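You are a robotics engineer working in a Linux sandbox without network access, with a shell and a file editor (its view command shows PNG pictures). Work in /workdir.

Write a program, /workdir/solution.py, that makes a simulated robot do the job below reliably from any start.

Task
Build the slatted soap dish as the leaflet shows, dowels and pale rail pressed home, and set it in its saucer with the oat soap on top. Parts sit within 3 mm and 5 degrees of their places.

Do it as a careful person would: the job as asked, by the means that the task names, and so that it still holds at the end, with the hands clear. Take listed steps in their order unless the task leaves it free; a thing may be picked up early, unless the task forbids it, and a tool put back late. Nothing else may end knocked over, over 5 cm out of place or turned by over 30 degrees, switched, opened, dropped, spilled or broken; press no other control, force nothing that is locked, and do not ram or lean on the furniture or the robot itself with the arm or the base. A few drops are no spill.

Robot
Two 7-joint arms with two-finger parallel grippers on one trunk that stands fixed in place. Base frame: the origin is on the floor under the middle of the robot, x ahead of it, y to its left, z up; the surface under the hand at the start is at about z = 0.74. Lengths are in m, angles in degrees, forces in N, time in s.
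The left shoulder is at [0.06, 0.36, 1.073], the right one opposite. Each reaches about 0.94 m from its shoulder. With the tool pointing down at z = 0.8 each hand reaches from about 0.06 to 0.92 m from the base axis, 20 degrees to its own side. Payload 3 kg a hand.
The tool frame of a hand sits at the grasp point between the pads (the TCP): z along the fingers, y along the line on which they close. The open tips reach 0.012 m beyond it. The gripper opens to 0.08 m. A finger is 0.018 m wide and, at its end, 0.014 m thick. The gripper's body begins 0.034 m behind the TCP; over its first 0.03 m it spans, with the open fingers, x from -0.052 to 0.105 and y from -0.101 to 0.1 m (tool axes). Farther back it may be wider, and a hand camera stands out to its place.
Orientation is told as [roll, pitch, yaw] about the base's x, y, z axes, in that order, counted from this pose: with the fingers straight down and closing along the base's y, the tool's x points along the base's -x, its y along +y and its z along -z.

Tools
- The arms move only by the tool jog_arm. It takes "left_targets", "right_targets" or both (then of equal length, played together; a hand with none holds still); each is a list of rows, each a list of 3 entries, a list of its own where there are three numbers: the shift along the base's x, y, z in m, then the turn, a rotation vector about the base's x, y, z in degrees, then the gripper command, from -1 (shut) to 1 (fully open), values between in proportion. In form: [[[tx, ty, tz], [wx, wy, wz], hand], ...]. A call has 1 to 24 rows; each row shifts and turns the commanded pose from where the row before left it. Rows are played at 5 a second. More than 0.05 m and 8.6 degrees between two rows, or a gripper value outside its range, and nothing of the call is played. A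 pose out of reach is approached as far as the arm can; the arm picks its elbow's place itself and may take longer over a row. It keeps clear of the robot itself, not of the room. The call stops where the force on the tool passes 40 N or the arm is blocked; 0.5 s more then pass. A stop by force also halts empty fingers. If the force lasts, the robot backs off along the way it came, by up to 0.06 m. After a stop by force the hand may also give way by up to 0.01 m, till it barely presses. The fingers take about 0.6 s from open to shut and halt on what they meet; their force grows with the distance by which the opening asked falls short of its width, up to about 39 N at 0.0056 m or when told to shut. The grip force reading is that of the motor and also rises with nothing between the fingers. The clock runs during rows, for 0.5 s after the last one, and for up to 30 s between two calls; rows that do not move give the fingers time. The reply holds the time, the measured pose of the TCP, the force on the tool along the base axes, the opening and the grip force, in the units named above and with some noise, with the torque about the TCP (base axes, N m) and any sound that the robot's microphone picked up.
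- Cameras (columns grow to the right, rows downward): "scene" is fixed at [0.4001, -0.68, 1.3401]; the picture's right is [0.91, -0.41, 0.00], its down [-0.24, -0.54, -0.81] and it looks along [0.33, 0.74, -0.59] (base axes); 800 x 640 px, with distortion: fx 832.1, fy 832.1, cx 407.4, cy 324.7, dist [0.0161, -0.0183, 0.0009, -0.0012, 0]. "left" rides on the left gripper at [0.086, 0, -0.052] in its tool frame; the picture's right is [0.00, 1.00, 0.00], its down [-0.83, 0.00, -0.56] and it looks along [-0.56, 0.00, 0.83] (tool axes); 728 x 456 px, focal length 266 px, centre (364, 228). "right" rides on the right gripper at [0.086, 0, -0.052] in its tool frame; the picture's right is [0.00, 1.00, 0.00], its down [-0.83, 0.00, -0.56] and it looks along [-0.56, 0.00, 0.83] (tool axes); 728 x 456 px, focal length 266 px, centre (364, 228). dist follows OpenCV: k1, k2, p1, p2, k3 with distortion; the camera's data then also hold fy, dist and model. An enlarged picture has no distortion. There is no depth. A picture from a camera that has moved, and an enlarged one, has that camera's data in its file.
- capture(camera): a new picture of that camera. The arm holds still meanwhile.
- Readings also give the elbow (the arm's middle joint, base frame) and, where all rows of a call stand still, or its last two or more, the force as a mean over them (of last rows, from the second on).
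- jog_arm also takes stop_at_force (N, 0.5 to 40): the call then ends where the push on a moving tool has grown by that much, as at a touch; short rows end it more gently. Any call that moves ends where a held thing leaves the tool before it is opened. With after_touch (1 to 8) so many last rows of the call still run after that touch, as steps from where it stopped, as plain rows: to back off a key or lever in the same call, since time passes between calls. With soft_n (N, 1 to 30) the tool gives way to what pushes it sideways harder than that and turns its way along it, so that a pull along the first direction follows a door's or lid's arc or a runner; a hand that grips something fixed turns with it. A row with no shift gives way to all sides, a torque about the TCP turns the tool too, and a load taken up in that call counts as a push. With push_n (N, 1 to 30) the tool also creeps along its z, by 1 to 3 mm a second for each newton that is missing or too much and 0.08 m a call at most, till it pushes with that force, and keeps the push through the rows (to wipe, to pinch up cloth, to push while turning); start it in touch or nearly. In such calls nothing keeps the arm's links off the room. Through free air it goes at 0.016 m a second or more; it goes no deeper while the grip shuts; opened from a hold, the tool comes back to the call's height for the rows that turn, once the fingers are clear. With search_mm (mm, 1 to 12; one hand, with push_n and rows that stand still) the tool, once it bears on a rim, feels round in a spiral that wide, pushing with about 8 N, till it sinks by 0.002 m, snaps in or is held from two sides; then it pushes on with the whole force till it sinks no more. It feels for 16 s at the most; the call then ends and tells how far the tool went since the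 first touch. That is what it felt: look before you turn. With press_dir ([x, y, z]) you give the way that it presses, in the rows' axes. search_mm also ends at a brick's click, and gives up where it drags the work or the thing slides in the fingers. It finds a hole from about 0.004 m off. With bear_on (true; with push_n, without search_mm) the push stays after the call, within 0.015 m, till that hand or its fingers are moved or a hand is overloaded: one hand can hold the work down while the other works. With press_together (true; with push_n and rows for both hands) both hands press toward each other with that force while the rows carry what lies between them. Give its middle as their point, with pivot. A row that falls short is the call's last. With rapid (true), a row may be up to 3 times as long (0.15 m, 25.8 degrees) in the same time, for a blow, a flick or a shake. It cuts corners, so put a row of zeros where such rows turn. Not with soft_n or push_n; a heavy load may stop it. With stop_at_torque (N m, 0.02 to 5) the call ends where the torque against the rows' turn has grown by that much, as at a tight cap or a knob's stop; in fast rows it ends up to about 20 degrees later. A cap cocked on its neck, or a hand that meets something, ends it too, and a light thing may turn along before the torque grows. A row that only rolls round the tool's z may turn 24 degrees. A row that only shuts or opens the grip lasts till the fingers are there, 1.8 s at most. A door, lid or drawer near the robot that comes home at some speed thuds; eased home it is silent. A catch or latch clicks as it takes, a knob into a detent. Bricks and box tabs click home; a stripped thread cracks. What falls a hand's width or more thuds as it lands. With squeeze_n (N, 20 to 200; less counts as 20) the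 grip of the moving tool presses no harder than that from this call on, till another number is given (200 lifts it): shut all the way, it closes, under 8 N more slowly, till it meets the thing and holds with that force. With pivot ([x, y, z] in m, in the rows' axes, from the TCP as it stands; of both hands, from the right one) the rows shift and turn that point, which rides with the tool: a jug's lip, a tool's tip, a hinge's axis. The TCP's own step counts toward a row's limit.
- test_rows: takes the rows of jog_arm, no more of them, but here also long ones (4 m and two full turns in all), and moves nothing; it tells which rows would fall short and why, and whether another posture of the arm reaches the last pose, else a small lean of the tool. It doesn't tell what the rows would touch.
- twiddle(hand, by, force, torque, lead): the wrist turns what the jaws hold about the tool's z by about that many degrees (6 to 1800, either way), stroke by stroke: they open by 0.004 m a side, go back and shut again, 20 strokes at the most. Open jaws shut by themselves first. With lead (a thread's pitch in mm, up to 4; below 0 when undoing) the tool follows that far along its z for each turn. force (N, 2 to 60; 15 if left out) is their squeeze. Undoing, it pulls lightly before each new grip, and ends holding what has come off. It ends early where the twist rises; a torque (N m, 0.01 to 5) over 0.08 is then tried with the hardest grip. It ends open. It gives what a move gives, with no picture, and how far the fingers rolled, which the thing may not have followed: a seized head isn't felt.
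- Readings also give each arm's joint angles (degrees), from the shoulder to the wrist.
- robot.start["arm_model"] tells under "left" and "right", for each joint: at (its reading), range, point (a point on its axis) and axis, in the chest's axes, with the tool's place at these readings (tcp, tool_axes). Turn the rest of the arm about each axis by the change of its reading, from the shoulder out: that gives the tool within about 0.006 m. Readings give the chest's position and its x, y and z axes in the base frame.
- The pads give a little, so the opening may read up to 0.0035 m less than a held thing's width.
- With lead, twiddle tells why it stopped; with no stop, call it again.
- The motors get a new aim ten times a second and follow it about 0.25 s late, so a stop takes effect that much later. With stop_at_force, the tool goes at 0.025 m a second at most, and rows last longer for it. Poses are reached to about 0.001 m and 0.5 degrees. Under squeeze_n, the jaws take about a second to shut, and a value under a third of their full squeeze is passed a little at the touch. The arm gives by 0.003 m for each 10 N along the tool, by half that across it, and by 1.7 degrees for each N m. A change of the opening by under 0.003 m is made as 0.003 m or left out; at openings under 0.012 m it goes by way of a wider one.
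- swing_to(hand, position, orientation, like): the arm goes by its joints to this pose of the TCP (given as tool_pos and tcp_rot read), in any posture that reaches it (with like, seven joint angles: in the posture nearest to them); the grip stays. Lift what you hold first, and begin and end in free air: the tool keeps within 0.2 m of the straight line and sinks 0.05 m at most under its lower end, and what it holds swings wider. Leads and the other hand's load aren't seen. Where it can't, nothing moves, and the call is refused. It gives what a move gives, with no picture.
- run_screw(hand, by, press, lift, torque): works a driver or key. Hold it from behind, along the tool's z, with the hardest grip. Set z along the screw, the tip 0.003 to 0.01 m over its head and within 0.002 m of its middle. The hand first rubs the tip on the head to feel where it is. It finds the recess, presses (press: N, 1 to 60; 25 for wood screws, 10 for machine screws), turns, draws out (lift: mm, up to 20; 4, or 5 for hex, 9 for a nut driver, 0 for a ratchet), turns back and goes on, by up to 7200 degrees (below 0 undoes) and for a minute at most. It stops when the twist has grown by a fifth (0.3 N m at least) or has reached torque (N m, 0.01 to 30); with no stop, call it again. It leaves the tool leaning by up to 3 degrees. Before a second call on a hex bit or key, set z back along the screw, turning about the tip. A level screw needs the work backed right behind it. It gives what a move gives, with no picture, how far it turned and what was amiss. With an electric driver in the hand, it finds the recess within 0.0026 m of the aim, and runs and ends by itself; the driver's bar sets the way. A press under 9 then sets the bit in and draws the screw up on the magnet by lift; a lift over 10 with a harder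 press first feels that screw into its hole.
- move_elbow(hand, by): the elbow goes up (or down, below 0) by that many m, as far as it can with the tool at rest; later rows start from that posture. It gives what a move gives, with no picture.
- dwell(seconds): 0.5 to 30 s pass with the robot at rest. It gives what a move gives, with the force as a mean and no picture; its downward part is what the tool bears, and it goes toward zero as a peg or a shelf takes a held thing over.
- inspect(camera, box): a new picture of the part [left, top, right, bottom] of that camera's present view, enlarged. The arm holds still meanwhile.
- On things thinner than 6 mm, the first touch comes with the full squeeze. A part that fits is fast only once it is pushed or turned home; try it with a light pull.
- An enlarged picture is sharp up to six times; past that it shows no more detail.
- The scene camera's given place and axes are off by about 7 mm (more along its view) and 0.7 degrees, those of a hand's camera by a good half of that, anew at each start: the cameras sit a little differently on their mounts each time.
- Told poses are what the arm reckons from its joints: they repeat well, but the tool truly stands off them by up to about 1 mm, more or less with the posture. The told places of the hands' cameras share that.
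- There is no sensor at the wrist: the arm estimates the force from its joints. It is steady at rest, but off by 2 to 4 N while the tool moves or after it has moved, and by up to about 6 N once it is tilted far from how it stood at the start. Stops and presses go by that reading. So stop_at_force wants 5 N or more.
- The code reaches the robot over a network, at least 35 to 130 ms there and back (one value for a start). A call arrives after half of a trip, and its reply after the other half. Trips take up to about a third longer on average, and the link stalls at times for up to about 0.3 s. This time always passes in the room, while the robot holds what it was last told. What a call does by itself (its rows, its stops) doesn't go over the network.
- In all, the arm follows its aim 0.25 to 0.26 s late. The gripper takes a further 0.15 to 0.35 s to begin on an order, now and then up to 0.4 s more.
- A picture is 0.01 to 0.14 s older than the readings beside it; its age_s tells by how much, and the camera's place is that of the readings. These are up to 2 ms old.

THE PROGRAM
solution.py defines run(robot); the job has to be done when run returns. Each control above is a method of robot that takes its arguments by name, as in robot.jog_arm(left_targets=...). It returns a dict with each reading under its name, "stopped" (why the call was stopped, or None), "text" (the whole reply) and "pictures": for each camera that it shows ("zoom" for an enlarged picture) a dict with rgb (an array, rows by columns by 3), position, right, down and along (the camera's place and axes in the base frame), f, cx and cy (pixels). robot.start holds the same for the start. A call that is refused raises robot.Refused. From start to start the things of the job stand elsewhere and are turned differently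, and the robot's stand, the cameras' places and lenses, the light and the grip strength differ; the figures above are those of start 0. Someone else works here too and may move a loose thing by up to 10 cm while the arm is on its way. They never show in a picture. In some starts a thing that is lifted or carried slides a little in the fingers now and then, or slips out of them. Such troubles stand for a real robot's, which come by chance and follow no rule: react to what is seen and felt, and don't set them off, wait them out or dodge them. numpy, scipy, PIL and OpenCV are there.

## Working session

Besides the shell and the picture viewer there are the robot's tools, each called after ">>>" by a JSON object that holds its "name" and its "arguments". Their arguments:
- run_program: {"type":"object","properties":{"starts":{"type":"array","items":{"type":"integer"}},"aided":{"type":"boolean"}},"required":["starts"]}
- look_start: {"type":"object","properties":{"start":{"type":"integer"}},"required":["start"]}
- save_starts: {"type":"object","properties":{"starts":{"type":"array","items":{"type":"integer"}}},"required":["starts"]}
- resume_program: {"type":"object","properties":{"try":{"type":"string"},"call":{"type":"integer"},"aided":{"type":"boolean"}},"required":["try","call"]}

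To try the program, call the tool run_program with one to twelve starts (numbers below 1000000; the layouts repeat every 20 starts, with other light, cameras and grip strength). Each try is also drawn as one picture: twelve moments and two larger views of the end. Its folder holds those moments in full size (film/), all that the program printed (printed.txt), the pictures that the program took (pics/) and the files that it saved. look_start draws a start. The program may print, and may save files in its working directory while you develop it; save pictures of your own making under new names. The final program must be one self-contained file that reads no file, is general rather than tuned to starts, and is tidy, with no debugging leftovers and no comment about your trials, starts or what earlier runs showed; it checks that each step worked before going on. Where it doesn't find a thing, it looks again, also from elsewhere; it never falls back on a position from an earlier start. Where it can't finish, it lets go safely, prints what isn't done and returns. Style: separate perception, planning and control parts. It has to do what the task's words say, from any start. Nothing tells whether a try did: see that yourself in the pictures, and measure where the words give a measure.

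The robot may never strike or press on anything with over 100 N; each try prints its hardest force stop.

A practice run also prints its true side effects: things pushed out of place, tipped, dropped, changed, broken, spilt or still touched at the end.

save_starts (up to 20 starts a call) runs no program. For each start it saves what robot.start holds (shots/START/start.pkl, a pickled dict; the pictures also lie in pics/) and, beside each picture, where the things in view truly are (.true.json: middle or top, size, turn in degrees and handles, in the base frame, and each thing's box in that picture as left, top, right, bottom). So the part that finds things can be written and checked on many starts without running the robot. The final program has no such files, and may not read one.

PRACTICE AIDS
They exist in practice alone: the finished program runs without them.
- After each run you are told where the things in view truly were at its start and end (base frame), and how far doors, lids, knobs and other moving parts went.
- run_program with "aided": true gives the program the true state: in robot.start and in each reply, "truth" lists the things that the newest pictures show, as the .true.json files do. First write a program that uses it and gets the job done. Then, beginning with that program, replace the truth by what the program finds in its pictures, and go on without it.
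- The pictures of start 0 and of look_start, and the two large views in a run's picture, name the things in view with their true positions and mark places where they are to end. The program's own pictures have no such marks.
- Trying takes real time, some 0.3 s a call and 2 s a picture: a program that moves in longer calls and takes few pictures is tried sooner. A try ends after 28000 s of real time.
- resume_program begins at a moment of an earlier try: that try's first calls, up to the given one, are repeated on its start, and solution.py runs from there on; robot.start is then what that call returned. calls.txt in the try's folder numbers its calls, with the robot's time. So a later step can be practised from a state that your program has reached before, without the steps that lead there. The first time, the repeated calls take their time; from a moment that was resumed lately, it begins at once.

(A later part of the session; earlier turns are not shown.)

```bash
cd /workdir && sed -n 1180,1751p solution.py
```

```text
        self.looks += 1
        every = views[1] + views[-1]
        table = find_table(every)
        things = []
        for name, size in SIZES.items():
            poses = candidates(every, SOLIDS[name].colour, size, table)
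            if not poses:
                raise Trouble(f"the {name} is not to be seen")
            things.append(Thing(name, poses[0]))
        for sign, hand in self.hands.items():
            calibrate(views[sign], things, 0.006, 0.4)
            hand.mount = views[sign][0].mount
        for thing in things:
            thing.pose = search(views[nearer_hand(thing)], thing, table, [])
            if thing.pose is None:
                raise Trouble(f"the {thing.name} is not to be seen")
        self.frame, self.pale, self.soap, self.saucer, self.block = things
        things += dowels_in_block(views[nearer_hand(self.block)], self.block)
        known = [piece for thing in things for piece in thing.pieces()]
        foot, yaw, lean = find_leaflet(every, known)
        leaflet = leaflet_points(foot - 0.004, yaw, lean, np.arange(-0.5, 0.4, 0.008), np.arange(0, 0.34, 0.008))
        table = np.minimum(table, before_leaflet(foot, yaw) + 0.008)
        self.scene = Scene(table, things, np.vstack([leaflet.reshape(-1, 3), find_clutter(every, known, table)]))
        if len(self.scene.named("dowel")) < len(HOLES):
            raise Trouble("a dowel is not to be seen")

    def tune_cameras(self):
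        """Refine each camera's seat by turning it above the nearer rail."""
        for sign in (-1, 1):
            hand = self.hands[sign]
            rail = min((self.frame, self.pale), key=lambda rail: np.linalg.norm(from_shoulder(sign, place(rail.pose))))
            views = self.look_from(hand, poses_around(sign, place(rail.pose), 0.885, (-130, -40, 50)))
            if calibrate(views, [rail], 0.0015, 0.1).support[0] < 0.8:
                raise Trouble(f"the {rail.name} is not where it was")
            hand.mount = views[0].mount
        self.tuned = True

    def look_again(self):
        """Find every thing afresh that no hand holds, from other places and by the other hand than last time."""
        self.looks += 1
        hand = min(self.hands.values(), key=lambda hand: (hand.load is not None, hand.sign * (-1) ** self.looks))
        views = self.look_from(hand, survey_poses(hand.sign, self.looks))
        scene, loads = self.scene, [hand.load for hand in self.hands.values()]
        scene.things = [thing for thing in scene.things if thing.name != "dowel" or thing in loads]
        for thing, base, seats in ((self.block, None, []), (self.saucer, None, []), (self.pale, None, []),
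                                   (self.frame, self.saucer, DISH_SEATS), (self.soap, self.frame, SOAP_SEATS)):
            if thing in scene.things and thing not in loads:
                likely = [laid_down(thing, thing.pose)] + [base.pose @ seat for seat in seats if thing is self.soap
                                                           or "pale rail" in thing.fitted]
                pose = search(views, thing, scene.table, scene.pieces(thing), likely)
                if pose is None:
                    raise Trouble(f"the {thing.name} is not to be seen")
                if corner_gap(thing, pose) > 0.003:
                    thing.pose = pose
        scene.things += dowels_in_block(views, self.block)
        for _ in range(len(HOLES) - len(self.frame.fitted) - len(scene.named("dowel"))):
            pose = search(views, Thing("dowel", None), scene.table, scene.pieces())
            if pose is None:
                raise Trouble("a dowel is not to be seen")
            scene.things.append(Thing("dowel", pose))

    # ---- handling

    def holder(self, name):
        return next((hand for hand in self.hands.values() if hand.load and hand.load.name == name), None)

    def pick(self, thing, plan):
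        """Look at a thing from just above, then grip it as the plan, a (sign, grasp) pair, says."""
        if plan is None:
            raise Trouble(f"no hand can grip the {thing.name} as is needed")
        hand, grasp = self.hands[plan[0]], plan[1]
        if hand.load:
            self.put_away(hand)
        hand.open(grasp.opening)
        self.travel(hand, thing.pose @ grasp.tool @ shift(z=-0.05))
        self.sight(thing, hand.look())
        tool = thing.pose @ grasp.tool
        hand.move(tool @ shift(z=-0.045), speed=0.06, settle=0)
        hand.approach(tool)
        hand.take(thing, grasp, squeeze=25 if thing is self.soap else 200)
        return hand

    def seat_for(self, hand, target, seats):
        """The seat on the target to which the hand best brings its load; None if it reaches none."""
        obstacles = self.scene.obstacles(hand.load)
        return best((merit(hand.sign, [target.pose @ seat @ inverse(hand.held)], hand.grasp.opening, obstacles), seat)
                    for seat in seats)

    def fetch(self, thing, grasps, target, seats):
        """A hand that holds the thing in such a way that it can bring it to a seat on the target."""
        def plan(pose):
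            return plan_carry(pose, grasps, [target.pose @ seat for seat in seats], self.scene.obstacles(thing))

        hand = self.holder(thing.name)
        if hand and self.seat_for(hand, target, seats) is not None:
            return hand
        if hand:
            self.put_away(hand, plan)
        elif not plan(thing.pose):
            self.move_aside(thing, plan)
        return self.pick(thing, plan(thing.pose))

    def bring(self, hand, target, seats, height, aside, box=None):
        """Bring the load to this height above one of its seats on the target. Gives the seat's tool pose.

        The hand stops twice beside the seat, where its camera sees both the load and the target.
        """
        def tool(rise=0.0, side=0.0):
            return shift(z=rise) @ target.pose @ seat @ inverse(hand.held) @ shift(y=side)

        seat = self.seat_for(hand, target, seats)
        if seat is None:
            raise Trouble(f"the {hand.side} hand can't bring the {hand.load.name} to the {target.name}")
        obstacles = self.scene.obstacles(hand.load, target)
        side = max((aside, -aside, 0.0), key=lambda side: min(clearance(tool(height, side), hand.boxes(), obstacles),
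                                                              0.02 if side else 0.005))
        self.travel(hand, tool(height + 0.03, side))
        rise = 0.03
        for _ in range(5):
            view = hand.look(box)
            steady = self.sight_load(hand, view) < 0.002
            self.sight(target, view)
            if steady and rise < 0.03:
                break
            rise = 0.005 if steady else 0.03
            hand.approach(tool(height + rise, side), settle=2)
        hand.approach(tool(height + 0.003))
        hand.align(tool())
        return tool()

    def let_go(self, hand):
        hand.open(hand.grasp.opening)
        hand.move(hand.aim @ shift(z=-0.045), speed=0.08)

    def set_down(self, hand, tool):
        """Lower the load until it bears on what is under it, and let go."""
        hand.approach(shift(z=0.003) @ tool)
        hand.align(tool)
        _, short = hand.press(tool, 5.0)
        if short > 0.003:
            raise Trouble(f"the {hand.load.name} came to rest on something")
        self.let_go(hand)

    def put_at(self, hand, spot):
        self.travel(hand, shift(z=0.025) @ spot @ inverse(hand.held))
        self.sight_load(hand, hand.look())
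        hand.move(shift(z=0.025) @ spot @ inverse(hand.held), speed=0.06, settle=0)
        thing = hand.load
        self.set_down(hand, spot @ inverse(hand.held))
        thing.pose = spot

    def put_away(self, hand, suits=lambda pose: True):
        """Stand a dowel back in the block, or set another load on a free spot that suits what is to come."""
        thing = hand.load
        if thing.name == "dowel" and upright(hand.held):
            seats = [slot_seat(slot) @ turn(z=yaw) for slot in range(len(BLOCK_SLOTS)) for yaw in range(0, 360, 15)
                     if all(distance(self.block.pose @ slot_seat(slot), dowel.pose) > 0.01
                            for dowel in self.scene.named("dowel") if dowel is not thing)]
            self.set_down(hand, self.bring(hand, self.block, seats, BLOCK[2] - SLOT_FLOOR, 0.0, CLOSE_UP))
            return
        obstacles = self.scene.obstacles(thing)
        for spot in free_spots(self.scene, thing, laid_down(thing, FINGERS_DOWN @ hand.held), (0.5, 0.0)):
            if merit(hand.sign, [spot @ inverse(hand.held)], hand.grasp.opening, obstacles) and suits(spot):
                self.put_at(hand, spot)
                return
        raise Trouble(f"there is no room to put the {thing.name} down")

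    def lower_by_feel(self, hand):
        """The last resort for a load: go down over the open table until it touches, and let go."""
        resting = laid_down(hand.load, FINGERS_DOWN @ hand.held)
        spot = next(free_spots(self.scene, hand.load, resting, (0.5, 0.0)), shift(0.5) @ resting)
        tool = spot @ inverse(hand.held)
        self.travel(hand, shift(z=0.06) @ tool)
        hand.play(hand.rows([tool], 0.05), stop_at_force=6)
        hand.rest()
        self.let_go(hand)

    def move_aside(self, thing, suits, near=None):
        """Carry a thing to the nearest free spot that suits what is to come."""
        if not can_grip(thing, self.scene.obstacles(thing)):
            self.make_room(thing)
            if suits(thing.pose):
                return
        obstacles = self.scene.obstacles(thing)
        for spot in free_spots(self.scene, thing, laid_down(thing, thing.pose), near or place(thing.pose)):
            plan = plan_carry(thing.pose, grasps_for(thing), [spot], obstacles)
            if plan and suits(spot):
                self.put_at(self.pick(thing, plan), spot)
                return
        raise Trouble(f"there is no way to move the {thing.name}")

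    def make_room(self, thing):
        """Free a hemmed-in thing: carry off the loose part that is in the hand's way, or else drag the thing."""
        for other in (self.soap, self.pale, self.frame):
            loose = other is not thing and other in self.scene.things and upright(other.pose)
            rest = self.scene.obstacles(thing, other)
            if loose and can_grip(thing, rest) and can_grip(other, self.scene.obstacles(other)):
                self.move_aside(other, lambda pose: distance(pose, thing.pose) > 0.13
                                and can_grip(thing, np.vstack([rest, other.skin(pose)])))
                return
        self.drag_clear(thing)

    def drag_clear(self, thing):
        """Draw a thing, with the fingertips on its top, away from what keeps the hand from gripping it."""
        plan = None if thing.fitted else plan_drag(self.scene, thing)
        if plan is None:
            raise Trouble(f"there is no way to get at the {thing.name}")
        hand, (tool, way) = self.hands[plan[0]], plan[1:]
        if hand.load:
            self.put_away(hand)
        hand.open(0.06)
        self.travel(hand, shift(z=0.06) @ tool)
        planned_at = place(thing.pose)
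        self.sight(thing, hand.look())
        tool = shift(*place(thing.pose) - planned_at) @ tool
        hand.open(0.0)
        hand.approach(shift(z=0.004) @ tool)
        hand.bear(tool, 7.0)
        hand.move(way @ hand.aim, speed=0.03, touching=True)
        hand.move(shift(z=0.06) @ hand.aim, speed=0.05, settle=2)
        hand.open(0.06)
        thing.pose = way @ thing.pose
        self.sight(thing, hand.look())

    def hand_over(self, giver):
        """Turn a load by a right angle: the giver tilts it halfway, and the other hand takes it from the side."""
        thing, taker = giver.load, self.hands[-giver.sign]
        if taker.load:
            self.put_away(taker)
        meeting = meeting_pose(giver.sign, thing)
        self.travel(giver, down(*place(meeting) + [0, 0.1 * giver.sign, 0.02], yaw_of(meeting)))
        giver.move(meeting, settle=2)
        if thing.name == "dowel":
            grasp = DOWEL_GRASPS[0]
            thing.pose = thing.pose if giver.held[0, 2] < 0 else thing.pose @ turn(x=180)
        else:
            self.sight_load(giver, giver.look())
            grasp = taking_grasp(giver.sign, thing.pose)
        taker.open(grasp.opening + 0.004)
        away = thing.pose @ grasp.tool @ shift(z=-0.12)
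        try:
            self.travel(taker, away, alone=False)
            taker.move(away @ shift(z=0.085), speed=0.1, settle=2)
            view = taker.look()
            held, fit = locate_in_hand(view, thing, inverse(view.tool) @ thing.pose,
                                       finger_pieces(giver.pose, giver.opening))
            if fit.quality < 0.4:
                raise Trouble(f"the {thing.name} can't be made out for the handover")
            thing.pose = view.tool @ held
            taker.approach(thing.pose @ grasp.tool)
            taker.take(thing, grasp)
        except Trouble:
            taker.move(away, speed=0.08)
            raise
        giver.open(giver.grasp.opening)
        giver.move(giver.aim @ shift(z=-0.03), speed=0.06, settle=0)
        giver.move(giver.aim @ shift(z=-0.07))
        return taker


class Job(Workplace):
    """The steps of the job. Which one comes next follows from what has been seen and felt so far."""

    def __init__(self, robot):
        super().__init__(robot)
        self.arranged = False
        self.unsnapped = set()      # fitted pieces that have not been heard to snap home
        self.pale_seat = None       # set once the dowels are seen to stand in line
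        self.built = False
        self.measured = False       # whether what lies in the saucer has been seen from close by
        self.slack = 0.0013         # how far a laid thing may lie from its place

    def next_step(self):
        if self.scene is None:
            return "find the parts", self.survey
        if not self.tuned:
            return "tune the cameras", self.tune_cameras
        if not self.arranged:
            return "arrange the rails", self.arrange_rails
        if len(self.frame.fitted) < len(HOLES):
            return f"fit dowel {len(self.frame.fitted) + 1}", self.fit_dowel
        if self.pale_seat is None:
            return "true the dowels", self.true_dowels
        if "pale rail" not in self.frame.fitted:
            return "fit the pale rail", self.fit_pale_rail
        if not self.built:
            return "check the pale rail", self.check_pale_rail
        if not self.measured and self.sits(self.frame, self.saucer, DISH_SEATS, ROUGHLY):
            return "check the saucer", self.check_saucer
        if not self.sits(self.frame, self.saucer, DISH_SEATS, self.slack):
            return "lay the dish in the saucer", self.lay_dish
        if not self.sits(self.soap, self.frame, self.soap_seats(), self.slack):
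            return "lay the soap on the dish", self.lay_soap
        return None

    def sits(self, thing, base, seats, slack):
        offset, angle = misfit(thing.pose, [base.pose @ seat for seat in seats])
        return not self.holder(thing.name) and offset < slack and angle < 1500 * slack

    # ---- building the dish

    def dowel_plan(self, dowel, frame_pose, hole):
        """The (merit, (sign, pose)) for fitting a dowel, with its pose turned to suit the grasp."""
        grasp, obstacles = DOWEL_GRASPS[0], self.scene.obstacles(dowel, self.frame)
        goal = frame_pose @ dowel_seat(hole) @ grasp.tool
        options = []
        for sign, yaw in itertools.product(self.hands, range(0, 360, 15)):
            pose = shift(*place(dowel.pose)) @ turn(z=yaw)
            twist = abs(wrist_angle(sign, pose @ grasp.tool) - wrist_angle(sign, goal))
            value = merit(sign, [pose @ grasp.tool, goal], grasp.opening, obstacles) if twist < 100 else None
            if value is not None:
                options.append((value - twist / 300, (sign, pose)))
        return max(options, key=lambda option: option[0], default=None)

    def frame_merit(self, pose):
        """How easily the remaining dowels go into the frame at this pose; None if they don't."""
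        holes = sorted(set(range(len(HOLES))) - set(self.frame.fitted))
        plans = [self.dowel_plan(dowel, pose, hole) for dowel in self.scene.named("dowel")
                 if upright(dowel.pose) for hole in (holes[0], holes[-1])]
        return min((plan[0] for plan in plans), default=0.0) if all(plans) else None

    def pale_plan(self, pale_pose):
        """A way to fetch the pale rail once the dowels have moved from the block to the frame."""
        obstacles = self.scene.obstacles(self.pale, *self.scene.named("dowel"))
        dowels = [apply(self.frame.pose @ dowel_seat(hole), SOLIDS["dowel"].skin) for hole in range(len(HOLES))]
        return plan_carry(pale_pose, RAIL_GRASPS, [self.frame.pose @ PALE_SEAT @ half for half in HALF_TURNS],
                          np.vstack([obstacles] + dowels))

    def place_frame(self):
        """Choose the end of the dark rail to begin at, and move the rail if the dowels can't get to it."""
        def choice(pose):
            ways = [pose] if self.frame.fitted else [pose @ half for half in HALF_TURNS]
            return best((self.frame_merit(way), way) for way in ways)

        if choice(self.frame.pose) is None:
            self.move_aside(self.frame, lambda pose: choice(pose) is not None, near=(0.5, 0.0))
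        if choice(self.frame.pose) is not None:
            self.frame.pose = choice(self.frame.pose)

    def arrange_rails(self):
        self.place_frame()
        if not self.pale_plan(self.pale.pose):
            self.move_aside(self.pale, self.pale_plan)
        self.arranged = True

    def lift_fallen_dowel(self, dowel, hole):
        """Grip a dowel that lies flat, with a hand whose partner can bring it to the hole."""
        def plan(pose):
            return plan_carry(pose, FALLEN_GRASPS, [pose], obstacles, givers)

        grasp, obstacles = DOWEL_GRASPS[0], self.scene.obstacles(dowel)
        goal = self.frame.pose @ dowel_seat(hole) @ grasp.tool
        givers = [-sign for sign in self.hands if merit(sign, [goal], grasp.opening, obstacles) is not None]
        if not plan(dowel.pose):
            self.move_aside(dowel, plan)
        return self.pick(dowel, plan(dowel.pose))

    def fetch_dowel(self, hole):
        """A hand that holds a dowel ready for the hole. One that has fallen over is taken first."""
        hand = self.holder("dowel")
        fallen = [dowel for dowel in self.scene.named("dowel") if not upright(dowel.pose)]
        if hand is None and fallen:
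            self.place_frame()
            hand = self.lift_fallen_dowel(fallen[0], hole)
        if hand and not upright(hand.held):
            hand = self.hand_over(hand)
        if hand and self.seat_for(hand, self.frame, [dowel_seat(hole)]) is not None:
            return hand
        if hand:
            self.put_away(hand)
        self.place_frame()
        for dowel in sorted(self.scene.named("dowel"), key=lambda dowel: distance(dowel.pose, self.frame.pose)):
            plan = upright(dowel.pose) and self.dowel_plan(dowel, self.frame.pose, hole)
            if plan:
                sign, dowel.pose = plan[1]
                return self.pick(dowel, (sign, DOWEL_GRASPS[0]))
        raise Trouble("no dowel is to be had")

    def fit_dowel(self):
        """Press a dowel into the next hole. One that has slid in the fingers is only started, then gripped anew."""
        hole = len(HOLES) - 1 - len(self.frame.fitted)
        hand = self.fetch_dowel(hole)
        for _ in range(3):
            tool = self.bring(hand, self.frame, [dowel_seat(hole)], HOLE_DEPTH, 0.02, CLOSE_UP)
            firm = distance(hand.held, inverse(hand.grasp.tool)) < 0.004
            snapped, short = hand.press(tool, PRESS_FORCE if firm else LIGHT_FORCE, HOLE_MOUTH)
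            if snapped or short < HOLE_MOUTH:
                break
            hand.held = hand.held @ shift(z=HOLE_DEPTH - short)
        else:
            raise Trouble("the dowel does not go into its hole")
        self.scene.things.remove(hand.load)
        self.frame.fitted[hole] = (SOLIDS["dowel"], dowel_seat(hole))
        self.let_go(hand)
        if not snapped:
            self.unsnapped.add(hole)
            self.press_dowel(hole, (0.0, 0.0))

    def grip_frame(self, grasps):
        """Grip the frame where it stands. Gives the hand and the frame's pose."""
        plan = plan_carry(self.frame.pose, grasps, [self.frame.pose], self.scene.obstacles(self.frame))
        return self.pick(self.frame, plan), self.frame.pose

    def press_dowel(self, hole, lean):
        """Grip a dowel that stands in the frame, press it home and take this lean out of its top."""
        hand, pose = self.grip_frame(moved_grasps([dowel_seat(hole)], DOWEL_GRASPS))
        if hole in self.unsnapped:
            hand.bear(shift(z=-0.004) @ hand.pose, PRESS_FORCE)
            self.unsnapped.discard(hole)
        else:
            hand.bear(hand.pose, 18.0)
        foot = pose @ shift(HOLES[hole])
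        righting = turn(*np.degrees([lean[1], -lean[0], 0.0]) / DOWEL_LENGTH)
        hand.move(foot @ righting @ inverse(foot) @ hand.aim, speed=0.01, settle=2, touching=True)
        hand.ease()
        self.let_go(hand)
        self.frame.pose = pose

    def look_at_frame(self):
        """A view of the upright frame from the side."""
        view = self.look_at([self.frame.pose @ down(0, 0, 0.15, yaw) for yaw in (-90, 90)])
        self.sight(self.frame, view)
        return view

    def true_dowels(self):
        """Straighten the dowels until their tops stand in line for the pale rail."""
        for limit in (0.0008, 0.0009, 0.001, 0.0012):
            leans, fit = dowel_leans(self.look_at_frame(), self.frame, self.scene.pieces(self.frame))
            if fit.support.min() < 0.4:
                raise Trouble("a dowel in the frame can't be made out")
            strays = leans - np.median(leans, axis=0)
            holes = self.unsnapped | set(np.flatnonzero(np.abs(strays).max(axis=1) > limit))
            if not holes:
                self.pale_seat = shift((leans[:, 0].max() + leans[:, 0].min()) / 2) @ PALE_SEAT
                return
            for hole in sorted(holes):
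                self.press_dowel(hole, strays[hole])
        raise Trouble("the dowels do not stand in line")

    def fit_pale_rail(self):
        seats = [self.pale_seat @ half for half in HALF_TURNS]
        hand = self.fetch(self.pale, RAIL_GRASPS, self.frame, seats)
        tool = self.bring(hand, self.frame, seats, HOLE_DEPTH, 0.04)
        snapped, short = hand.press(tool, PRESS_FORCE, HOLE_MOUTH)
        if not snapped and short > HOLE_MOUTH:
            hand.move(shift(z=0.03) @ tool, speed=0.03)
            self.pale_seat = None
            raise Trouble("the pale rail does not go onto the dowels")
        self.scene.things.remove(self.pale)
        self.frame.fitted["pale rail"] = (SOLIDS["pale rail"], self.pale_seat)
        if not snapped:
            self.unsnapped.add("pale rail")
        self.let_go(hand)

    def check_pale_rail(self):
        """See that the pale rail is down at both ends, and press it once more where it is not."""
        gaps, fit = pale_gaps(self.look_at_frame(), self.frame, self.scene.pieces(self.frame))
        if fit.quality < 0.5:
            raise Trouble("the pale rail can't be made out on the frame")
        if gaps.max() < 0.002 and not self.unsnapped:
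            self.built = True
            return
        x = float(np.clip(15 * (gaps[1] - gaps[0]), -0.03, 0.03))
        hand, pose = self.grip_frame(moved_grasps([shift(x, 0, gaps.mean())], UPRIGHT_GRASPS))
        hand.press(shift(z=-gaps.mean()) @ hand.pose, PRESS_FORCE + 2)
        self.unsnapped.clear()
        self.let_go(hand)
        self.frame.pose = pose

    # ---- laying the dish and the soap in the saucer

    def lift_upright_dish(self):
        """Grip the upright dish, if possible with the hand whose partner has the easier way to the saucer."""
        def plan(pose):
            obstacles = self.scene.obstacles(self.frame)
            options = []
            for sign, grasp in itertools.product(self.hands, UPRIGHT_GRASPS):
                giving = merit(sign, [pose @ grasp.tool], grasp.opening, obstacles)
                second = taking_grasp(sign, meeting_pose(sign, self.frame) @ inverse(grasp.tool))
                takings = [merit(-sign, [self.saucer.pose @ seat @ second.tool], second.opening, obstacles)
                           for seat in DISH_SEATS]
                taking = max(-2 if value is None else value for value in takings)
                if giving is not None:
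                    options.append((giving + 2 * taking, (sign, grasp)))
            return best(options)

        if not plan(self.frame.pose):
            self.move_aside(self.frame, plan)
        return self.pick(self.frame, plan(self.frame.pose))

    def lay_dish(self):
        self.measured = False
        if not self.holder("soap") and self.soap.pose[2, 3] > TABLE + SOAP[2] / 2 + 0.003:
            self.move_aside(self.soap, lambda pose: True)
        hand = self.holder("dark rail")
        if hand is None and upright(self.frame.pose):
            hand = self.lift_upright_dish()
        if hand and upright(hand.held):
            self.hand_over(hand)
        hand = self.fetch(self.frame, LEDGE_GRASPS, self.saucer, DISH_SEATS)
        self.set_down(hand, self.bring(hand, self.saucer, DISH_SEATS, 0.012, 0.04))

    def soap_seats(self):
        """The soap's seats on the dish, drawn halfway toward the saucer's middle."""
        offset = place(self.saucer.pose) - place(self.frame.pose @ SOAP_SEATS[0])
        return [shift(*offset * [0.5, 0.5, 0] @ self.frame.pose[:3, :3]) @ seat for seat in SOAP_SEATS]

    def lay_soap(self):
        self.measured = False
        hand = self.fetch(self.soap, SOAP_GRASPS, self.frame, self.soap_seats())
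        self.set_down(hand, self.bring(hand, self.frame, self.soap_seats(), 0.01, 0.04))

    def check_saucer(self):
        """Measure the saucer and what lies in it, looking along the rails; each look allows a little more slack."""
        things = [self.saucer, self.frame]
        self.frame.pose = laid_down(self.frame, self.frame.pose, TABLE + SAUCER_FLOOR)
        if self.sits(self.soap, self.frame, SOAP_SEATS, ROUGHLY):
            self.soap.pose = laid_down(self.soap, self.soap.pose, self.frame.pose[2, 3] + DOWEL_RADIUS)
            things.append(self.soap)
        view = self.look_at([self.saucer.pose @ turn(z=yaw) @ down(0.01, 0, 0.1, 0) for yaw in (0, 180)])
        for thing in things:
            self.sight(thing, view)
        self.measured, self.slack = True, min(self.slack + 0.0002, 0.0025)

    # ---- the whole

    def work(self):
        """Take step after step until the job is done or one step has been tried too often."""
        tries, in_doubt = Counter(), False
        while self.next_step():
            title, step = self.next_step()
            tries[title] += 1
            if tries[title] > MOST_TRIES:
                return
            try:
                if in_doubt and self.scene:
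                    self.look_again()
                else:
                    step()
                in_doubt = False
            except MISHAPS as mishap:
                print(f"{title}: {mishap}")
                in_doubt, self.measured = True, False

    def withdraw(self):
        """Put down what is still held and take both hands clear."""
        for hand in self.hands.values():
            for unload in (self.put_away, self.put_away, self.lower_by_feel, self.lower_by_feel):
                try:
                    if hand.load:
                        unload(hand)
                    self.travel(hand, parking(hand.sign), alone=False)
                    break
                except MISHAPS as mishap:
                    print(f"withdraw: {mishap}")

    def undone(self):
        """The parts of the job that have not been seen to be done."""
        laid = self.built and self.sits(self.frame, self.saucer, DISH_SEATS, self.slack)
        parts = {"pressing the dowels into the dark rail": self.pale_seat is not None,
                 "pressing the pale rail onto the dowels": self.built,
                 "setting the dish in its saucer": laid,
                 "laying the soap on the dish": self.next_step() is None}
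        return [part for part, done in parts.items() if not done]


def run(robot):
    job = Job(robot)
    job.work()
    job.withdraw()
    undone = job.undone()
    print(f"Not done: {', '.join(undone)}." if undone else "The dish is built and lies in its saucer with the soap.")
```

>>> {"name": "run_program", "arguments": {"starts": [110,111,112,113,114,115,116,117,118,119], "aided": false}}

```text
start 110: the program ran to its end; ended at 527 s after 363 calls; force stops 0; side effects: none; picture: runs/035_start110/film.png
truly, at the start (base frame, m): drip saucer middle [0.648, -0.227, 0.746], turned 9.0 degrees; dark rail middle [0.508, -0.015, 0.747], turned 35.0 degrees; oat soap middle [0.462, -0.199, 0.753], turned 160.0 degrees; slat dowel middle [0.535, 0.175, 0.783], turned 84.0 degrees; slat dowel middle [0.531, 0.135, 0.783], turned 84.0 degrees; slat dowel middle [0.575, 0.171, 0.783], turned 84.0 degrees; slat dowel middle [0.571, 0.131, 0.783], turned 84.0 degrees; slat dowel middle [0.615, 0.167, 0.783], turned 84.0 degrees; slat dowel middle [0.611, 0.127, 0.783], turned 84.0 degrees; pale rail middle [0.678, -0.059, 0.747], turned 1.0 degrees; dowel block middle [0.573, 0.151, 0.752], turned -96.0 degrees; honey lip balm middle [0.605, -0.382, 0.776], turned -25.0 degrees; rose lip balm middle [0.555, -0.382, 0.776], turned -125.0 degrees; honey lip balm middle [0.655, -0.382, 0.776], turned -100.0 degrees; mint lip balm middle [0.605, -0.428, 0.776], turned -150.0 degrees; mint lip balm middle [0.555, -0.428, 0.776], turned -75.0 degrees
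truly, at the end (base frame, m): drip saucer middle [0.648, -0.227, 0.746], turned 9.0 degrees; dark rail middle [0.654, -0.263, 0.757], turned -171.0 degrees; oat soap middle [0.649, -0.226, 0.775], turned -171.0 degrees; slat dowel middle [0.638, -0.228, 0.757], turned -172.0 degrees; slat dowel middle [0.696, -0.219, 0.757], turned -171.0 degrees; slat dowel middle [0.619, -0.231, 0.757], turned -172.0 degrees; slat dowel middle [0.677, -0.222, 0.757], turned -172.0 degrees; slat dowel middle [0.6, -0.234, 0.757], turned -171.0 degrees; slat dowel middle [0.658, -0.225, 0.757], turned -171.0 degrees; pale rail middle [0.642, -0.19, 0.757], turned -171.0 degrees; mint lip balm middle [0.555, -0.428, 0.776], turned -75.0 degrees; rose lip balm middle [0.555, -0.382, 0.776], turned -125.0 degrees; mint lip balm middle [0.605, -0.428, 0.776], turned -150.0 degrees; honey lip balm middle [0.605, -0.382, 0.776], turned -25.0 degrees; pouring block middle [0.605, -0.405, 0.75], turned -90.0 degrees; display stand middle [0.625, -0.59, 0.766], turned -90.0 degrees
The dish is built and lies in its saucer with the soap.

start 111: the program ran to its end; ended at 844 s after 517 calls; force stops 0; side effects: none; picture: runs/035_start111/film.png
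truly, at the start (base frame, m): drip saucer middle [0.719, 0.14, 0.746], turned 177.0 degrees; dark rail middle [0.54, 0.172, 0.747], turned -104.0 degrees; oat soap middle [0.747, -0.139, 0.753], turned 66.0 degrees; slat dowel middle [0.657, 0.319, 0.783], turned 73.0 degrees; slat dowel middle [0.646, 0.28, 0.783], turned 73.0 degrees; slat dowel middle [0.696, 0.307, 0.783], turned 73.0 degrees; slat dowel middle [0.684, 0.269, 0.783], turned 73.0 degrees; slat dowel middle [0.734, 0.295, 0.783], turned 73.0 degrees; slat dowel middle [0.722, 0.257, 0.783], turned 73.0 degrees; pale rail middle [0.636, -0.079, 0.747], turned -140.0 degrees; dowel block middle [0.69, 0.288, 0.752], turned -107.0 degrees; rose lip balm middle [0.605, -0.282, 0.776], turned -125.0 degrees; honey lip balm middle [0.655, -0.282, 0.776], turned -25.0 degrees; mint lip balm middle [0.605, -0.328, 0.776], turned -75.0 degrees
truly, at the end (base frame, m): drip saucer middle [0.719, 0.14, 0.746], turned 177.0 degrees; dark rail middle [0.721, 0.177, 0.758], turned 177.0 degrees; oat soap middle [0.719, 0.141, 0.775], turned -3.0 degrees; slat dowel middle [0.71, 0.141, 0.757], turned -3.0 degrees; slat dowel middle [0.671, 0.143, 0.757], turned -3.0 degrees; slat dowel middle [0.749, 0.138, 0.757], turned -3.0 degrees; slat dowel middle [0.69, 0.142, 0.757], turned -3.0 degrees; slat dowel middle [0.768, 0.137, 0.757], turned -3.0 degrees; slat dowel middle [0.729, 0.14, 0.757], turned -3.0 degrees; pale rail middle [0.717, 0.104, 0.758], turned 177.0 degrees; mint lip balm middle [0.605, -0.328, 0.776], turned -75.0 degrees; cap board middle [0.595, -0.665, 0.746], turned -90.0 degrees; rose lip balm middle [0.605, -0.282, 0.776], turned -125.0 degrees; display stand middle [0.675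, -0.49, 0.766], turned -90.0 degrees; mint lip balm middle [0.655, -0.328, 0.776], turned -150.0 degrees
fit dowel 3: the dowel does not go into its hole
lay the soap on the dish: the soap slipped out of the left hand
The dish is built and lies in its saucer with the soap.

start 112: the program ran to its end; ended at 564 s after 350 calls; force stops 0; side effects: none; picture: runs/035_start112/film.png
truly, at the start (base frame, m): drip saucer middle [0.7, 0.025, 0.746], turned -102.0 degrees; dark rail middle [0.518, 0.16, 0.747], turned 8.0 degrees; oat soap middle [0.521, 0.004, 0.753], turned 145.0 degrees; slat dowel middle [0.65, 0.224, 0.783], turned 81.0 degrees; slat dowel middle [0.644, 0.184, 0.783], turned 81.0 degrees; slat dowel middle [0.69, 0.217, 0.783], turned 81.0 degrees; slat dowel middle [0.684, 0.178, 0.783], turned 81.0 degrees; slat dowel middle [0.729, 0.211, 0.783], turned 81.0 degrees; slat dowel middle [0.723, 0.172, 0.783], turned 81.0 degrees; pale rail middle [0.56, -0.205, 0.747], turned -102.0 degrees; rose lip balm middle [0.605, -0.382, 0.776], turned -125.0 degrees; honey lip balm middle [0.655, -0.382, 0.776], turned -25.0 degrees; honey lip balm middle [0.705, -0.382, 0.776], turned -100.0 degrees; mint lip balm middle [0.605, -0.428, 0.776], turned -75.0 degrees; mint lip balm middle [0.655, -0.428, 0.776], turned -150.0 degrees; pouring block middle [0.655, -0.405, 0.75], turned -90.0 degrees
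truly, at the end (base frame, m): drip saucer middle [0.7, 0.025, 0.746], turned -102.0 degrees; dark rail middle [0.736, 0.017, 0.758], turned -102.0 degrees; oat soap middle [0.701, 0.024, 0.775], turned 78.0 degrees; slat dowel middle [0.695, -0.005, 0.757], turned -102.0 degrees; slat dowel middle [0.691, -0.024, 0.757], turned -102.0 degrees; slat dowel middle [0.703, 0.034, 0.757], turned -103.0 degrees; slat dowel middle [0.699, 0.015, 0.757], turned -102.0 degrees; slat dowel middle [0.71, 0.072, 0.757], turned -102.0 degrees; slat dowel middle [0.706, 0.053, 0.757], turned -102.0 degrees; pale rail middle [0.665, 0.032, 0.758], turned -102.0 degrees; mint lip balm middle [0.605, -0.428, 0.776], turned -75.0 degrees; rose lip balm middle [0.605, -0.382, 0.776], turned -125.0 degrees; mint lip balm middle [0.655, -0.428, 0.776], turned -150.0 degrees; honey lip balm middle [0.655, -0.382, 0.776], turned -25.0 degrees; pouring block middle [0.655, -0.405, 0.75], turned -90.0 degrees; display stand middle [0.675, -0.59, 0.766], turned -90.0 degrees
fit dowel 3: the dowel slipped out of the left hand
The dish is built and lies in its saucer with the soap.

start 113: the program ran to its end; ended at 523 s after 346 calls; force stops 0; side effects: none; picture: runs/035_start113/film.png
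truly, at the start (base frame, m): drip saucer middle [0.632, -0.092, 0.746], turned -119.0 degrees; dark rail middle [0.476, -0.239, 0.747], turned -9.0 degrees; oat soap middle [0.619, -0.293, 0.753], turned -62.0 degrees; slat dowel middle [0.386, 0.023, 0.783], turned 118.0 degrees; slat dowel middle [0.405, -0.012, 0.783], turned 118.0 degrees; slat dowel middle [0.422, 0.042, 0.783], turned 118.0 degrees; slat dowel middle [0.44, 0.006, 0.783], turned 118.0 degrees; slat dowel middle [0.457, 0.06, 0.783], turned 118.0 degrees; slat dowel middle [0.476, 0.025, 0.783], turned 118.0 degrees; pale rail middle [0.445, -0.355, 0.747], turned 36.0 degrees; rose lip balm middle [0.505, -0.482, 0.776], turned -125.0 degrees; honey lip balm middle [0.555, -0.482, 0.776], turned -25.0 degrees; honey lip balm middle [0.605, -0.482, 0.776], turned -100.0 degrees; dowel block middle [0.431, 0.024, 0.752], turned -62.0 degrees; mint lip balm middle [0.505, -0.528, 0.776], turned -75.0 degrees; mint lip balm middle [0.555, -0.528, 0.776], turned -150.0 degrees
truly, at the end (base frame, m): drip saucer middle [0.632, -0.092, 0.746], turned -119.0 degrees; dark rail middle [0.665, -0.11, 0.758], turned 61.0 degrees; oat soap middle [0.633, -0.091, 0.775], turned -119.0 degrees; slat dowel middle [0.628, -0.101, 0.757], turned 57.0 degrees; slat dowel middle [0.656, -0.05, 0.757], turned 61.0 degrees; slat dowel middle [0.619, -0.118, 0.757], turned 55.0 degrees; slat dowel middle [0.647, -0.067, 0.757], turned 61.0 degrees; slat dowel middle [0.609, -0.135, 0.757], turned -118.0 degrees; slat dowel middle [0.638, -0.084, 0.757], turned 61.0 degrees; pale rail middle [0.601, -0.075, 0.758], turned 61.0 degrees; rose lip balm middle [0.505, -0.482, 0.776], turned -125.0 degrees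; mint lip balm middle [0.505, -0.528, 0.776], turned -75.0 degrees; honey lip balm middle [0.555, -0.482, 0.776], turned -25.0 degrees; mint lip balm middle [0.555, -0.528, 0.776], turned -150.0 degrees; pouring block middle [0.555, -0.505, 0.75], turned -90.0 degrees; honey lip balm middle [0.605, -0.482, 0.776], turned -100.0 degrees
The dish is built and lies in its saucer with the soap.

start 114: the program ran to its end; ended at 556 s after 360 calls; force stops 0; side effects: none; picture: runs/035_start114/film.png
truly, at the start (base frame, m): drip saucer middle [0.631, 0.063, 0.746], turned -90.0 degrees; dark rail middle [0.528, 0.041, 0.747], turned 89.0 degrees; oat soap middle [0.607, -0.165, 0.753], turned -49.0 degrees; slat dowel middle [0.571, 0.229, 0.783], turned 108.0 degrees; slat dowel middle [0.584, 0.191, 0.783], turned 108.0 degrees; slat dowel middle [0.61, 0.241, 0.783], turned 108.0 degrees; slat dowel middle [0.622, 0.203, 0.783], turned 108.0 degrees; slat dowel middle [0.648, 0.253, 0.783], turned 108.0 degrees; slat dowel middle [0.66, 0.215, 0.783], turned 108.0 degrees; pale rail middle [0.441, 0.18, 0.747], turned 127.0 degrees; honey lip balm middle [0.605, -0.332, 0.776], turned -100.0 degrees; honey lip balm middle [0.555, -0.332, 0.776], turned -25.0 degrees; rose lip balm middle [0.505, -0.332, 0.776], turned -125.0 degrees; dowel block middle [0.616, 0.222, 0.752], turned -72.0 degrees; rose lip balm middle [0.605, -0.378, 0.776], turned -50.0 degrees; mint lip balm middle [0.555, -0.378, 0.776], turned -150.0 degrees
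truly, at the end (base frame, m): drip saucer middle [0.631, 0.063, 0.746], turned -90.0 degrees; dark rail middle [0.668, 0.062, 0.758], turned -91.0 degrees; oat soap middle [0.63, 0.063, 0.775], turned -90.0 degrees; slat dowel middle [0.631, 0.072, 0.757], turned -90.0 degrees; slat dowel middle [0.632, 0.111, 0.757], turned -91.0 degrees; slat dowel middle [0.631, 0.053, 0.757], turned -90.0 degrees; slat dowel middle [0.632, 0.092, 0.757], turned -90.0 degrees; slat dowel middle [0.631, 0.014, 0.757], turned -91.0 degrees; slat dowel middle [0.631, 0.033, 0.757], turned -91.0 degrees; pale rail middle [0.595, 0.063, 0.758], turned -91.0 degrees; mint lip balm middle [0.505, -0.378, 0.776], turned -75.0 degrees; rose lip balm middle [0.505, -0.332, 0.776], turned -125.0 degrees; mint lip balm middle [0.555, -0.378, 0.776], turned -150.0 degrees; display stand middle [0.575, -0.54, 0.766], turned -90.0 degrees; honey lip balm middle [0.555, -0.332, 0.776], turned -25.0 degrees; rose lip balm middle [0.605, -0.378, 0.776], turned -50.0 degrees
The dish is built and lies in its saucer with the soap.

start 115: the program ran to its end; ended at 534 s after 341 calls; force stops 0; side effects: none; picture: runs/035_start115/film.png
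truly, at the start (base frame, m): drip saucer middle [0.693, 0.007, 0.746], turned -106.0 degrees; dark rail middle [0.522, 0.089, 0.747], turned -73.0 degrees; oat soap middle [0.499, -0.108, 0.753], turned 116.0 degrees; slat dowel middle [0.601, 0.198, 0.783], turned 74.0 degrees; slat dowel middle [0.59, 0.16, 0.783], turned 74.0 degrees; slat dowel middle [0.639, 0.187, 0.783], turned 74.0 degrees; slat dowel middle [0.629, 0.149, 0.783], turned 74.0 degrees; slat dowel middle [0.678, 0.177, 0.783], turned 74.0 degrees; slat dowel middle [0.667, 0.138, 0.783], turned 74.0 degrees; pale rail middle [0.68, -0.236, 0.747], turned 145.0 degrees; dowel block middle [0.634, 0.168, 0.752], turned -106.0 degrees; honey lip balm middle [0.655, -0.382, 0.776], turned -100.0 degrees; honey lip balm middle [0.605, -0.382, 0.776], turned -25.0 degrees; leaflet middle [0.91, -0.001, 0.873], turned -89.0 degrees; rose lip balm middle [0.555, -0.382, 0.776], turned -125.0 degrees; rose lip balm middle [0.655, -0.428, 0.776], turned -50.0 degrees
truly, at the end (base frame, m): drip saucer middle [0.693, 0.007, 0.746], turned -106.0 degrees; dark rail middle [0.728, -0.003, 0.757], turned 73.0 degrees; oat soap middle [0.694, 0.006, 0.775], turned 74.0 degrees; slat dowel middle [0.696, 0.017, 0.757], turned -106.0 degrees; slat dowel middle [0.707, 0.054, 0.757], turned -106.0 degrees; slat dowel middle [0.685, -0.021, 0.757], turned -106.0 degrees; slat dowel middle [0.701, 0.035, 0.757], turned -106.0 degrees; slat dowel middle [0.679, -0.039, 0.757], turned -106.0 degrees; slat dowel middle [0.69, -0.002, 0.757], turned -106.0 degrees; pale rail middle [0.658, 0.018, 0.757], turned -107.0 degrees; mint lip balm middle [0.555, -0.428, 0.776], turned -75.0 degrees; rose lip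 balm middle [0.555, -0.382, 0.776], turned -125.0 degrees; mint lip balm middle [0.605, -0.428, 0.776], turned -150.0 degrees; honey lip balm middle [0.605, -0.382, 0.776], turned -25.0 degrees; pouring block middle [0.605, -0.405, 0.75], turned -90.0 degrees; display stand middle [0.625, -0.59, 0.766], turned -90.0 degrees
The dish is built and lies in its saucer with the soap.

start 116: the program ran to its end; ended at 590 s after 377 calls; force stops 0; side effects: none; picture: runs/035_start116/film.png
truly, at the start (base frame, m): drip saucer middle [0.559, -0.033, 0.746], turned 161.0 degrees; dark rail middle [0.613, -0.198, 0.747], turned 162.0 degrees; oat soap middle [0.65, -0.3, 0.753], turned 70.0 degrees; slat dowel middle [0.585, 0.134, 0.783], turned 117.0 degrees; slat dowel middle [0.603, 0.098, 0.783], turned 117.0 degrees; slat dowel middle [0.621, 0.152, 0.783], turned 117.0 degrees; slat dowel middle [0.639, 0.116, 0.783], turned 117.0 degrees; slat dowel middle [0.656, 0.17, 0.783], turned 117.0 degrees; slat dowel middle [0.674, 0.134, 0.783], turned 117.0 degrees; pale rail middle [0.461, -0.234, 0.747], turned 107.0 degrees; dowel block middle [0.63, 0.134, 0.752], turned -63.0 degrees; honey lip balm middle [0.655, -0.432, 0.776], turned -100.0 degrees; honey lip balm middle [0.605, -0.432, 0.776], turned -25.0 degrees; rose lip balm middle [0.555, -0.432, 0.776], turned -125.0 degrees; rose lip balm middle [0.655, -0.478, 0.776], turned -50.0 degrees; mint lip balm middle [0.605, -0.478, 0.776], turned -150.0 degrees
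truly, at the end (base frame, m): drip saucer middle [0.559, -0.033, 0.746], turned 161.0 degrees; dark rail middle [0.571, 0.003, 0.758], turned 162.0 degrees; oat soap middle [0.559, -0.032, 0.776], turned 162.0 degrees; slat dowel middle [0.605, -0.047, 0.758], turned 161.0 degrees; slat dowel middle [0.587, -0.041, 0.758], turned 163.0 degrees; slat dowel middle [0.568, -0.035, 0.758], turned 162.0 degrees; slat dowel middle [0.55, -0.028, 0.758], turned 164.0 degrees; slat dowel middle [0.531, -0.022, 0.758], turned 162.0 degrees; slat dowel middle [0.513, -0.016, 0.758], turned -25.0 degrees; pale rail middle [0.547, -0.066, 0.758], turned -18.0 degrees; mint lip balm middle [0.555, -0.478, 0.776], turned -75.0 degrees; rose lip balm middle [0.555, -0.432, 0.776], turned -125.0 degrees; mint lip balm middle [0.605, -0.478, 0.776], turned -150.0 degrees; honey lip balm middle [0.605, -0.432, 0.776], turned -25.0 degrees; pouring block middle [0.605, -0.455, 0.75], turned -90.0 degrees; rose lip balm middle [0.655, -0.478, 0.776], turned -50.0 degrees
The dish is built and lies in its saucer with the soap.

start 117: the program ran to its end; ended at 525 s after 332 calls; force stops 0; side effects: none; picture: runs/035_start117/film.png
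truly, at the start (base frame, m): drip saucer middle [0.596, -0.099, 0.746], turned -92.0 degrees; dark rail middle [0.415, 0.064, 0.747], turned 8.0 degrees; oat soap middle [0.659, -0.281, 0.753], turned -96.0 degrees; slat dowel middle [0.537, 0.111, 0.783], turned 94.0 degrees; slat dowel middle [0.54, 0.071, 0.783], turned 94.0 degrees; slat dowel middle [0.577, 0.114, 0.783], turned 94.0 degrees; slat dowel middle [0.58, 0.074, 0.783], turned 94.0 degrees; slat dowel middle [0.617, 0.117, 0.783], turned 94.0 degrees; slat dowel middle [0.62, 0.077, 0.783], turned 94.0 degrees; pale rail middle [0.463, -0.161, 0.747], turned -86.0 degrees; dowel block middle [0.579, 0.094, 0.752], turned -86.0 degrees; rose lip balm middle [0.505, -0.482, 0.776], turned -125.0 degrees; honey lip balm middle [0.555, -0.482, 0.776], turned -25.0 degrees; honey lip balm middle [0.605, -0.482, 0.776], turned -100.0 degrees; mint lip balm middle [0.505, -0.528, 0.776], turned -75.0 degrees; mint lip balm middle [0.555, -0.528, 0.776], turned -150.0 degrees
truly, at the end (base frame, m): drip saucer middle [0.596, -0.099, 0.746], turned -92.0 degrees; dark rail middle [0.633, -0.1, 0.757], turned -93.0 degrees; oat soap middle [0.596, -0.098, 0.775], turned -93.0 degrees; slat dowel middle [0.598, -0.069, 0.757], turned 91.0 degrees; slat dowel middle [0.599, -0.049, 0.757], turned -93.0 degrees; slat dowel middle [0.596, -0.108, 0.757], turned -95.0 degrees; slat dowel middle [0.597, -0.088, 0.757], turned -93.0 degrees; slat dowel middle [0.594, -0.147, 0.757], turned -93.0 degrees; slat dowel middle [0.595, -0.127, 0.757], turned -93.0 degrees; pale rail middle [0.56, -0.096, 0.757], turned 87.0 degrees; rose lip balm middle [0.505, -0.482, 0.776], turned -125.0 degrees; mint lip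 balm middle [0.505, -0.528, 0.776], turned -75.0 degrees; honey lip balm middle [0.555, -0.482, 0.776], turned -25.0 degrees; mint lip balm middle [0.555, -0.528, 0.776], turned -150.0 degrees; pouring block middle [0.555, -0.505, 0.75], turned -90.0 degrees; honey lip balm middle [0.605, -0.482, 0.776], turned -100.0 degrees
The dish is built and lies in its saucer with the soap.

start 118: the program ran to its end; ended at 515 s after 351 calls; force stops 0; side effects: none; picture: runs/035_start118/film.png
truly, at the start (base frame, m): drip saucer middle [0.671, -0.087, 0.746], turned -166.0 degrees; dark rail middle [0.513, -0.02, 0.747], turned -114.0 degrees; oat soap middle [0.606, -0.39, 0.753], turned 61.0 degrees; slat dowel middle [0.593, 0.118, 0.783], turned 90.0 degrees; slat dowel middle [0.593, 0.078, 0.783], turned 90.0 degrees; slat dowel middle [0.633, 0.118, 0.783], turned 90.0 degrees; slat dowel middle [0.633, 0.078, 0.783], turned 90.0 degrees; slat dowel middle [0.673, 0.118, 0.783], turned 90.0 degrees; slat dowel middle [0.673, 0.078, 0.783], turned 90.0 degrees; pale rail middle [0.707, -0.272, 0.747], turned 6.0 degrees; rose lip balm middle [0.555, -0.482, 0.776], turned -125.0 degrees; honey lip balm middle [0.605, -0.482, 0.776], turned -25.0 degrees; mint lip balm middle [0.555, -0.528, 0.776], turned -75.0 degrees; honey lip balm middle [0.655, -0.482, 0.776], turned -100.0 degrees; mint lip balm middle [0.605, -0.528, 0.776], turned -150.0 degrees; pouring block middle [0.605, -0.505, 0.75], turned -90.0 degrees
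truly, at the end (base frame, m): drip saucer middle [0.671, -0.087, 0.746], turned -166.0 degrees; dark rail middle [0.68, -0.123, 0.758], turned 14.0 degrees; oat soap middle [0.672, -0.087, 0.775], turned 14.0 degrees; slat dowel middle [0.681, -0.086, 0.757], turned -166.0 degrees; slat dowel middle [0.719, -0.076, 0.757], turned -167.0 degrees; slat dowel middle [0.662, -0.09, 0.757], turned -166.0 degrees; slat dowel middle [0.7, -0.081, 0.757], turned -167.0 degrees; slat dowel middle [0.624, -0.099, 0.757], turned -166.0 degrees; slat dowel middle [0.643, -0.095, 0.757], turned -166.0 degrees; pale rail middle [0.663, -0.052, 0.758], turned -166.0 degrees; rose lip balm middle [0.555, -0.482, 0.776], turned -125.0 degrees; mint lip balm middle [0.555, -0.528, 0.776], turned -75.0 degrees; honey lip balm middle [0.605, -0.482, 0.776], turned -25.0 degrees; mint lip balm middle [0.605, -0.528, 0.776], turned -150.0 degrees; pouring block middle [0.605, -0.505, 0.75], turned -90.0 degrees; honey lip balm middle [0.655, -0.482, 0.776], turned -100.0 degrees
The dish is built and lies in its saucer with the soap.

start 119: the program ran to its end; ended at 626 s after 440 calls; force stops 0; side effects: none; picture: runs/035_start119/film.png
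truly, at the start (base frame, m): drip saucer middle [0.696, 0.026, 0.746], turned 109.0 degrees; dark rail middle [0.508, 0.138, 0.747], turned -99.0 degrees; oat soap middle [0.585, -0.125, 0.753], turned 150.0 degrees; slat dowel middle [0.604, 0.215, 0.783], turned 94.0 degrees; slat dowel middle [0.606, 0.175, 0.783], turned 94.0 degrees; slat dowel middle [0.644, 0.218, 0.783], turned 94.0 degrees; slat dowel middle [0.646, 0.178, 0.783], turned 94.0 degrees; slat dowel middle [0.684, 0.22, 0.783], turned 94.0 degrees; slat dowel middle [0.686, 0.18, 0.783], turned 94.0 degrees; pale rail middle [0.702, -0.231, 0.747], turned 17.0 degrees; dowel block middle [0.645, 0.198, 0.752], turned -86.0 degrees; rose lip balm middle [0.605, -0.382, 0.776], turned -125.0 degrees; honey lip balm middle [0.655, -0.382, 0.776], turned -25.0 degrees; honey lip balm middle [0.705, -0.382, 0.776], turned -100.0 degrees; mint lip balm middle [0.605, -0.428, 0.776], turned -75.0 degrees; mint lip balm middle [0.655, -0.428, 0.776], turned -150.0 degrees
truly, at the end (base frame, m): drip saucer middle [0.696, 0.026, 0.746], turned 109.0 degrees; dark rail middle [0.73, 0.038, 0.758], turned 109.0 degrees; oat soap middle [0.695, 0.025, 0.775], turned 109.0 degrees; slat dowel middle [0.686, 0.053, 0.757], turned -70.0 degrees; slat dowel middle [0.679, 0.072, 0.757], turned -71.0 degrees; slat dowel middle [0.698, 0.017, 0.757], turned -70.0 degrees; slat dowel middle [0.692, 0.035, 0.757], turned -70.0 degrees; slat dowel middle [0.711, -0.02, 0.758], turned -71.0 degrees; slat dowel middle [0.705, -0.002, 0.757], turned -71.0 degrees; pale rail middle [0.661, 0.014, 0.758], turned -71.0 degrees; mint lip balm middle [0.605, -0.428, 0.776], turned -75.0 degrees; rose lip balm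 middle [0.605, -0.382, 0.776], turned -125.0 degrees; mint lip balm middle [0.655, -0.428, 0.776], turned -150.0 degrees; honey lip balm middle [0.655, -0.382, 0.776], turned -25.0 degrees; pouring block middle [0.655, -0.405, 0.75], turned -90.0 degrees; display stand middle [0.675, -0.59, 0.766], turned -90.0 degrees
The dish is built and lies in its saucer with the soap.
```

```bash
cd /workdir && cat res.py | head -60; python3 res.py 035 2>&1 | tail -50; ls runs/035_start111; cat meas.py
```

```text
import sys,glob,re
# compact summary of the traces of a run number
for d in sorted(glob.glob(f'/workdir/runs/{int(sys.argv[1]):03d}_start*'),key=lambda d:int(d.split('start')[1])):
    try: T=open(d+'/trace.txt').read().split('\n')
    except Exception: print(d,'no trace'); continue
    print('==',d.split('/')[-1],T[-2][:40])
    for l in T:
        m=re.search(r' q ([\d.]+) seen ([\d.]+)',l)
        odd='PRINT' in l and 'The dish is' not in l or 'DID' in l or 'FAULT' in l or 'leans' in l or 'laid' in l or 'gaps' in l or 'Error' in l or ('  jog' in l and 'snap' not in l and 'left the tool' not in l) or (m and float(m.group(1))<0.58)
        m=re.search(r'in hand.* d \[([^\]]*)\]',l)
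        if m and max(abs(float(x)) for x in m.group(1).split())>2.0: odd=True
        if odd: print('  ',l[:int(sys.argv[2]) if len(sys.argv)>2 else 200])
/workdir/runs/035_start110 no trace
/workdir/runs/035_start111 no trace
/workdir/runs/035_start112 no trace
/workdir/runs/035_start113 no trace
/workdir/runs/035_start114 no trace
/workdir/runs/035_start115 no trace
/workdir/runs/035_start116 no trace
/workdir/runs/035_start117 no trace
/workdir/runs/035_start118 no trace
/workdir/runs/035_start119 no trace
calls.txt
film
film.png
pics
printed.txt
solution.py
import numpy as np,sys
def err(n,s,sy,d,dy,p,py,o,oy):
    s,d,p,o=map(np.array,(s,d,p,o)); a=np.radians(sy); v=np.array([-np.sin(a),np.cos(a)]); v*=np.sign(v@(d-s))
    w=lambda x:abs((x+90)%180-90)
    print(n,'dark %.1f pale %.1f soap %.1f mm'%tuple(1e3*np.linalg.norm(x) for x in (d-s-0.0365*v,p-s+0.0365*v,o-s)),'spacing %.1f'%(1e3*np.linalg.norm(d-p)),'deg',w(dy-sy),w(py-sy),w(oy-sy))
```

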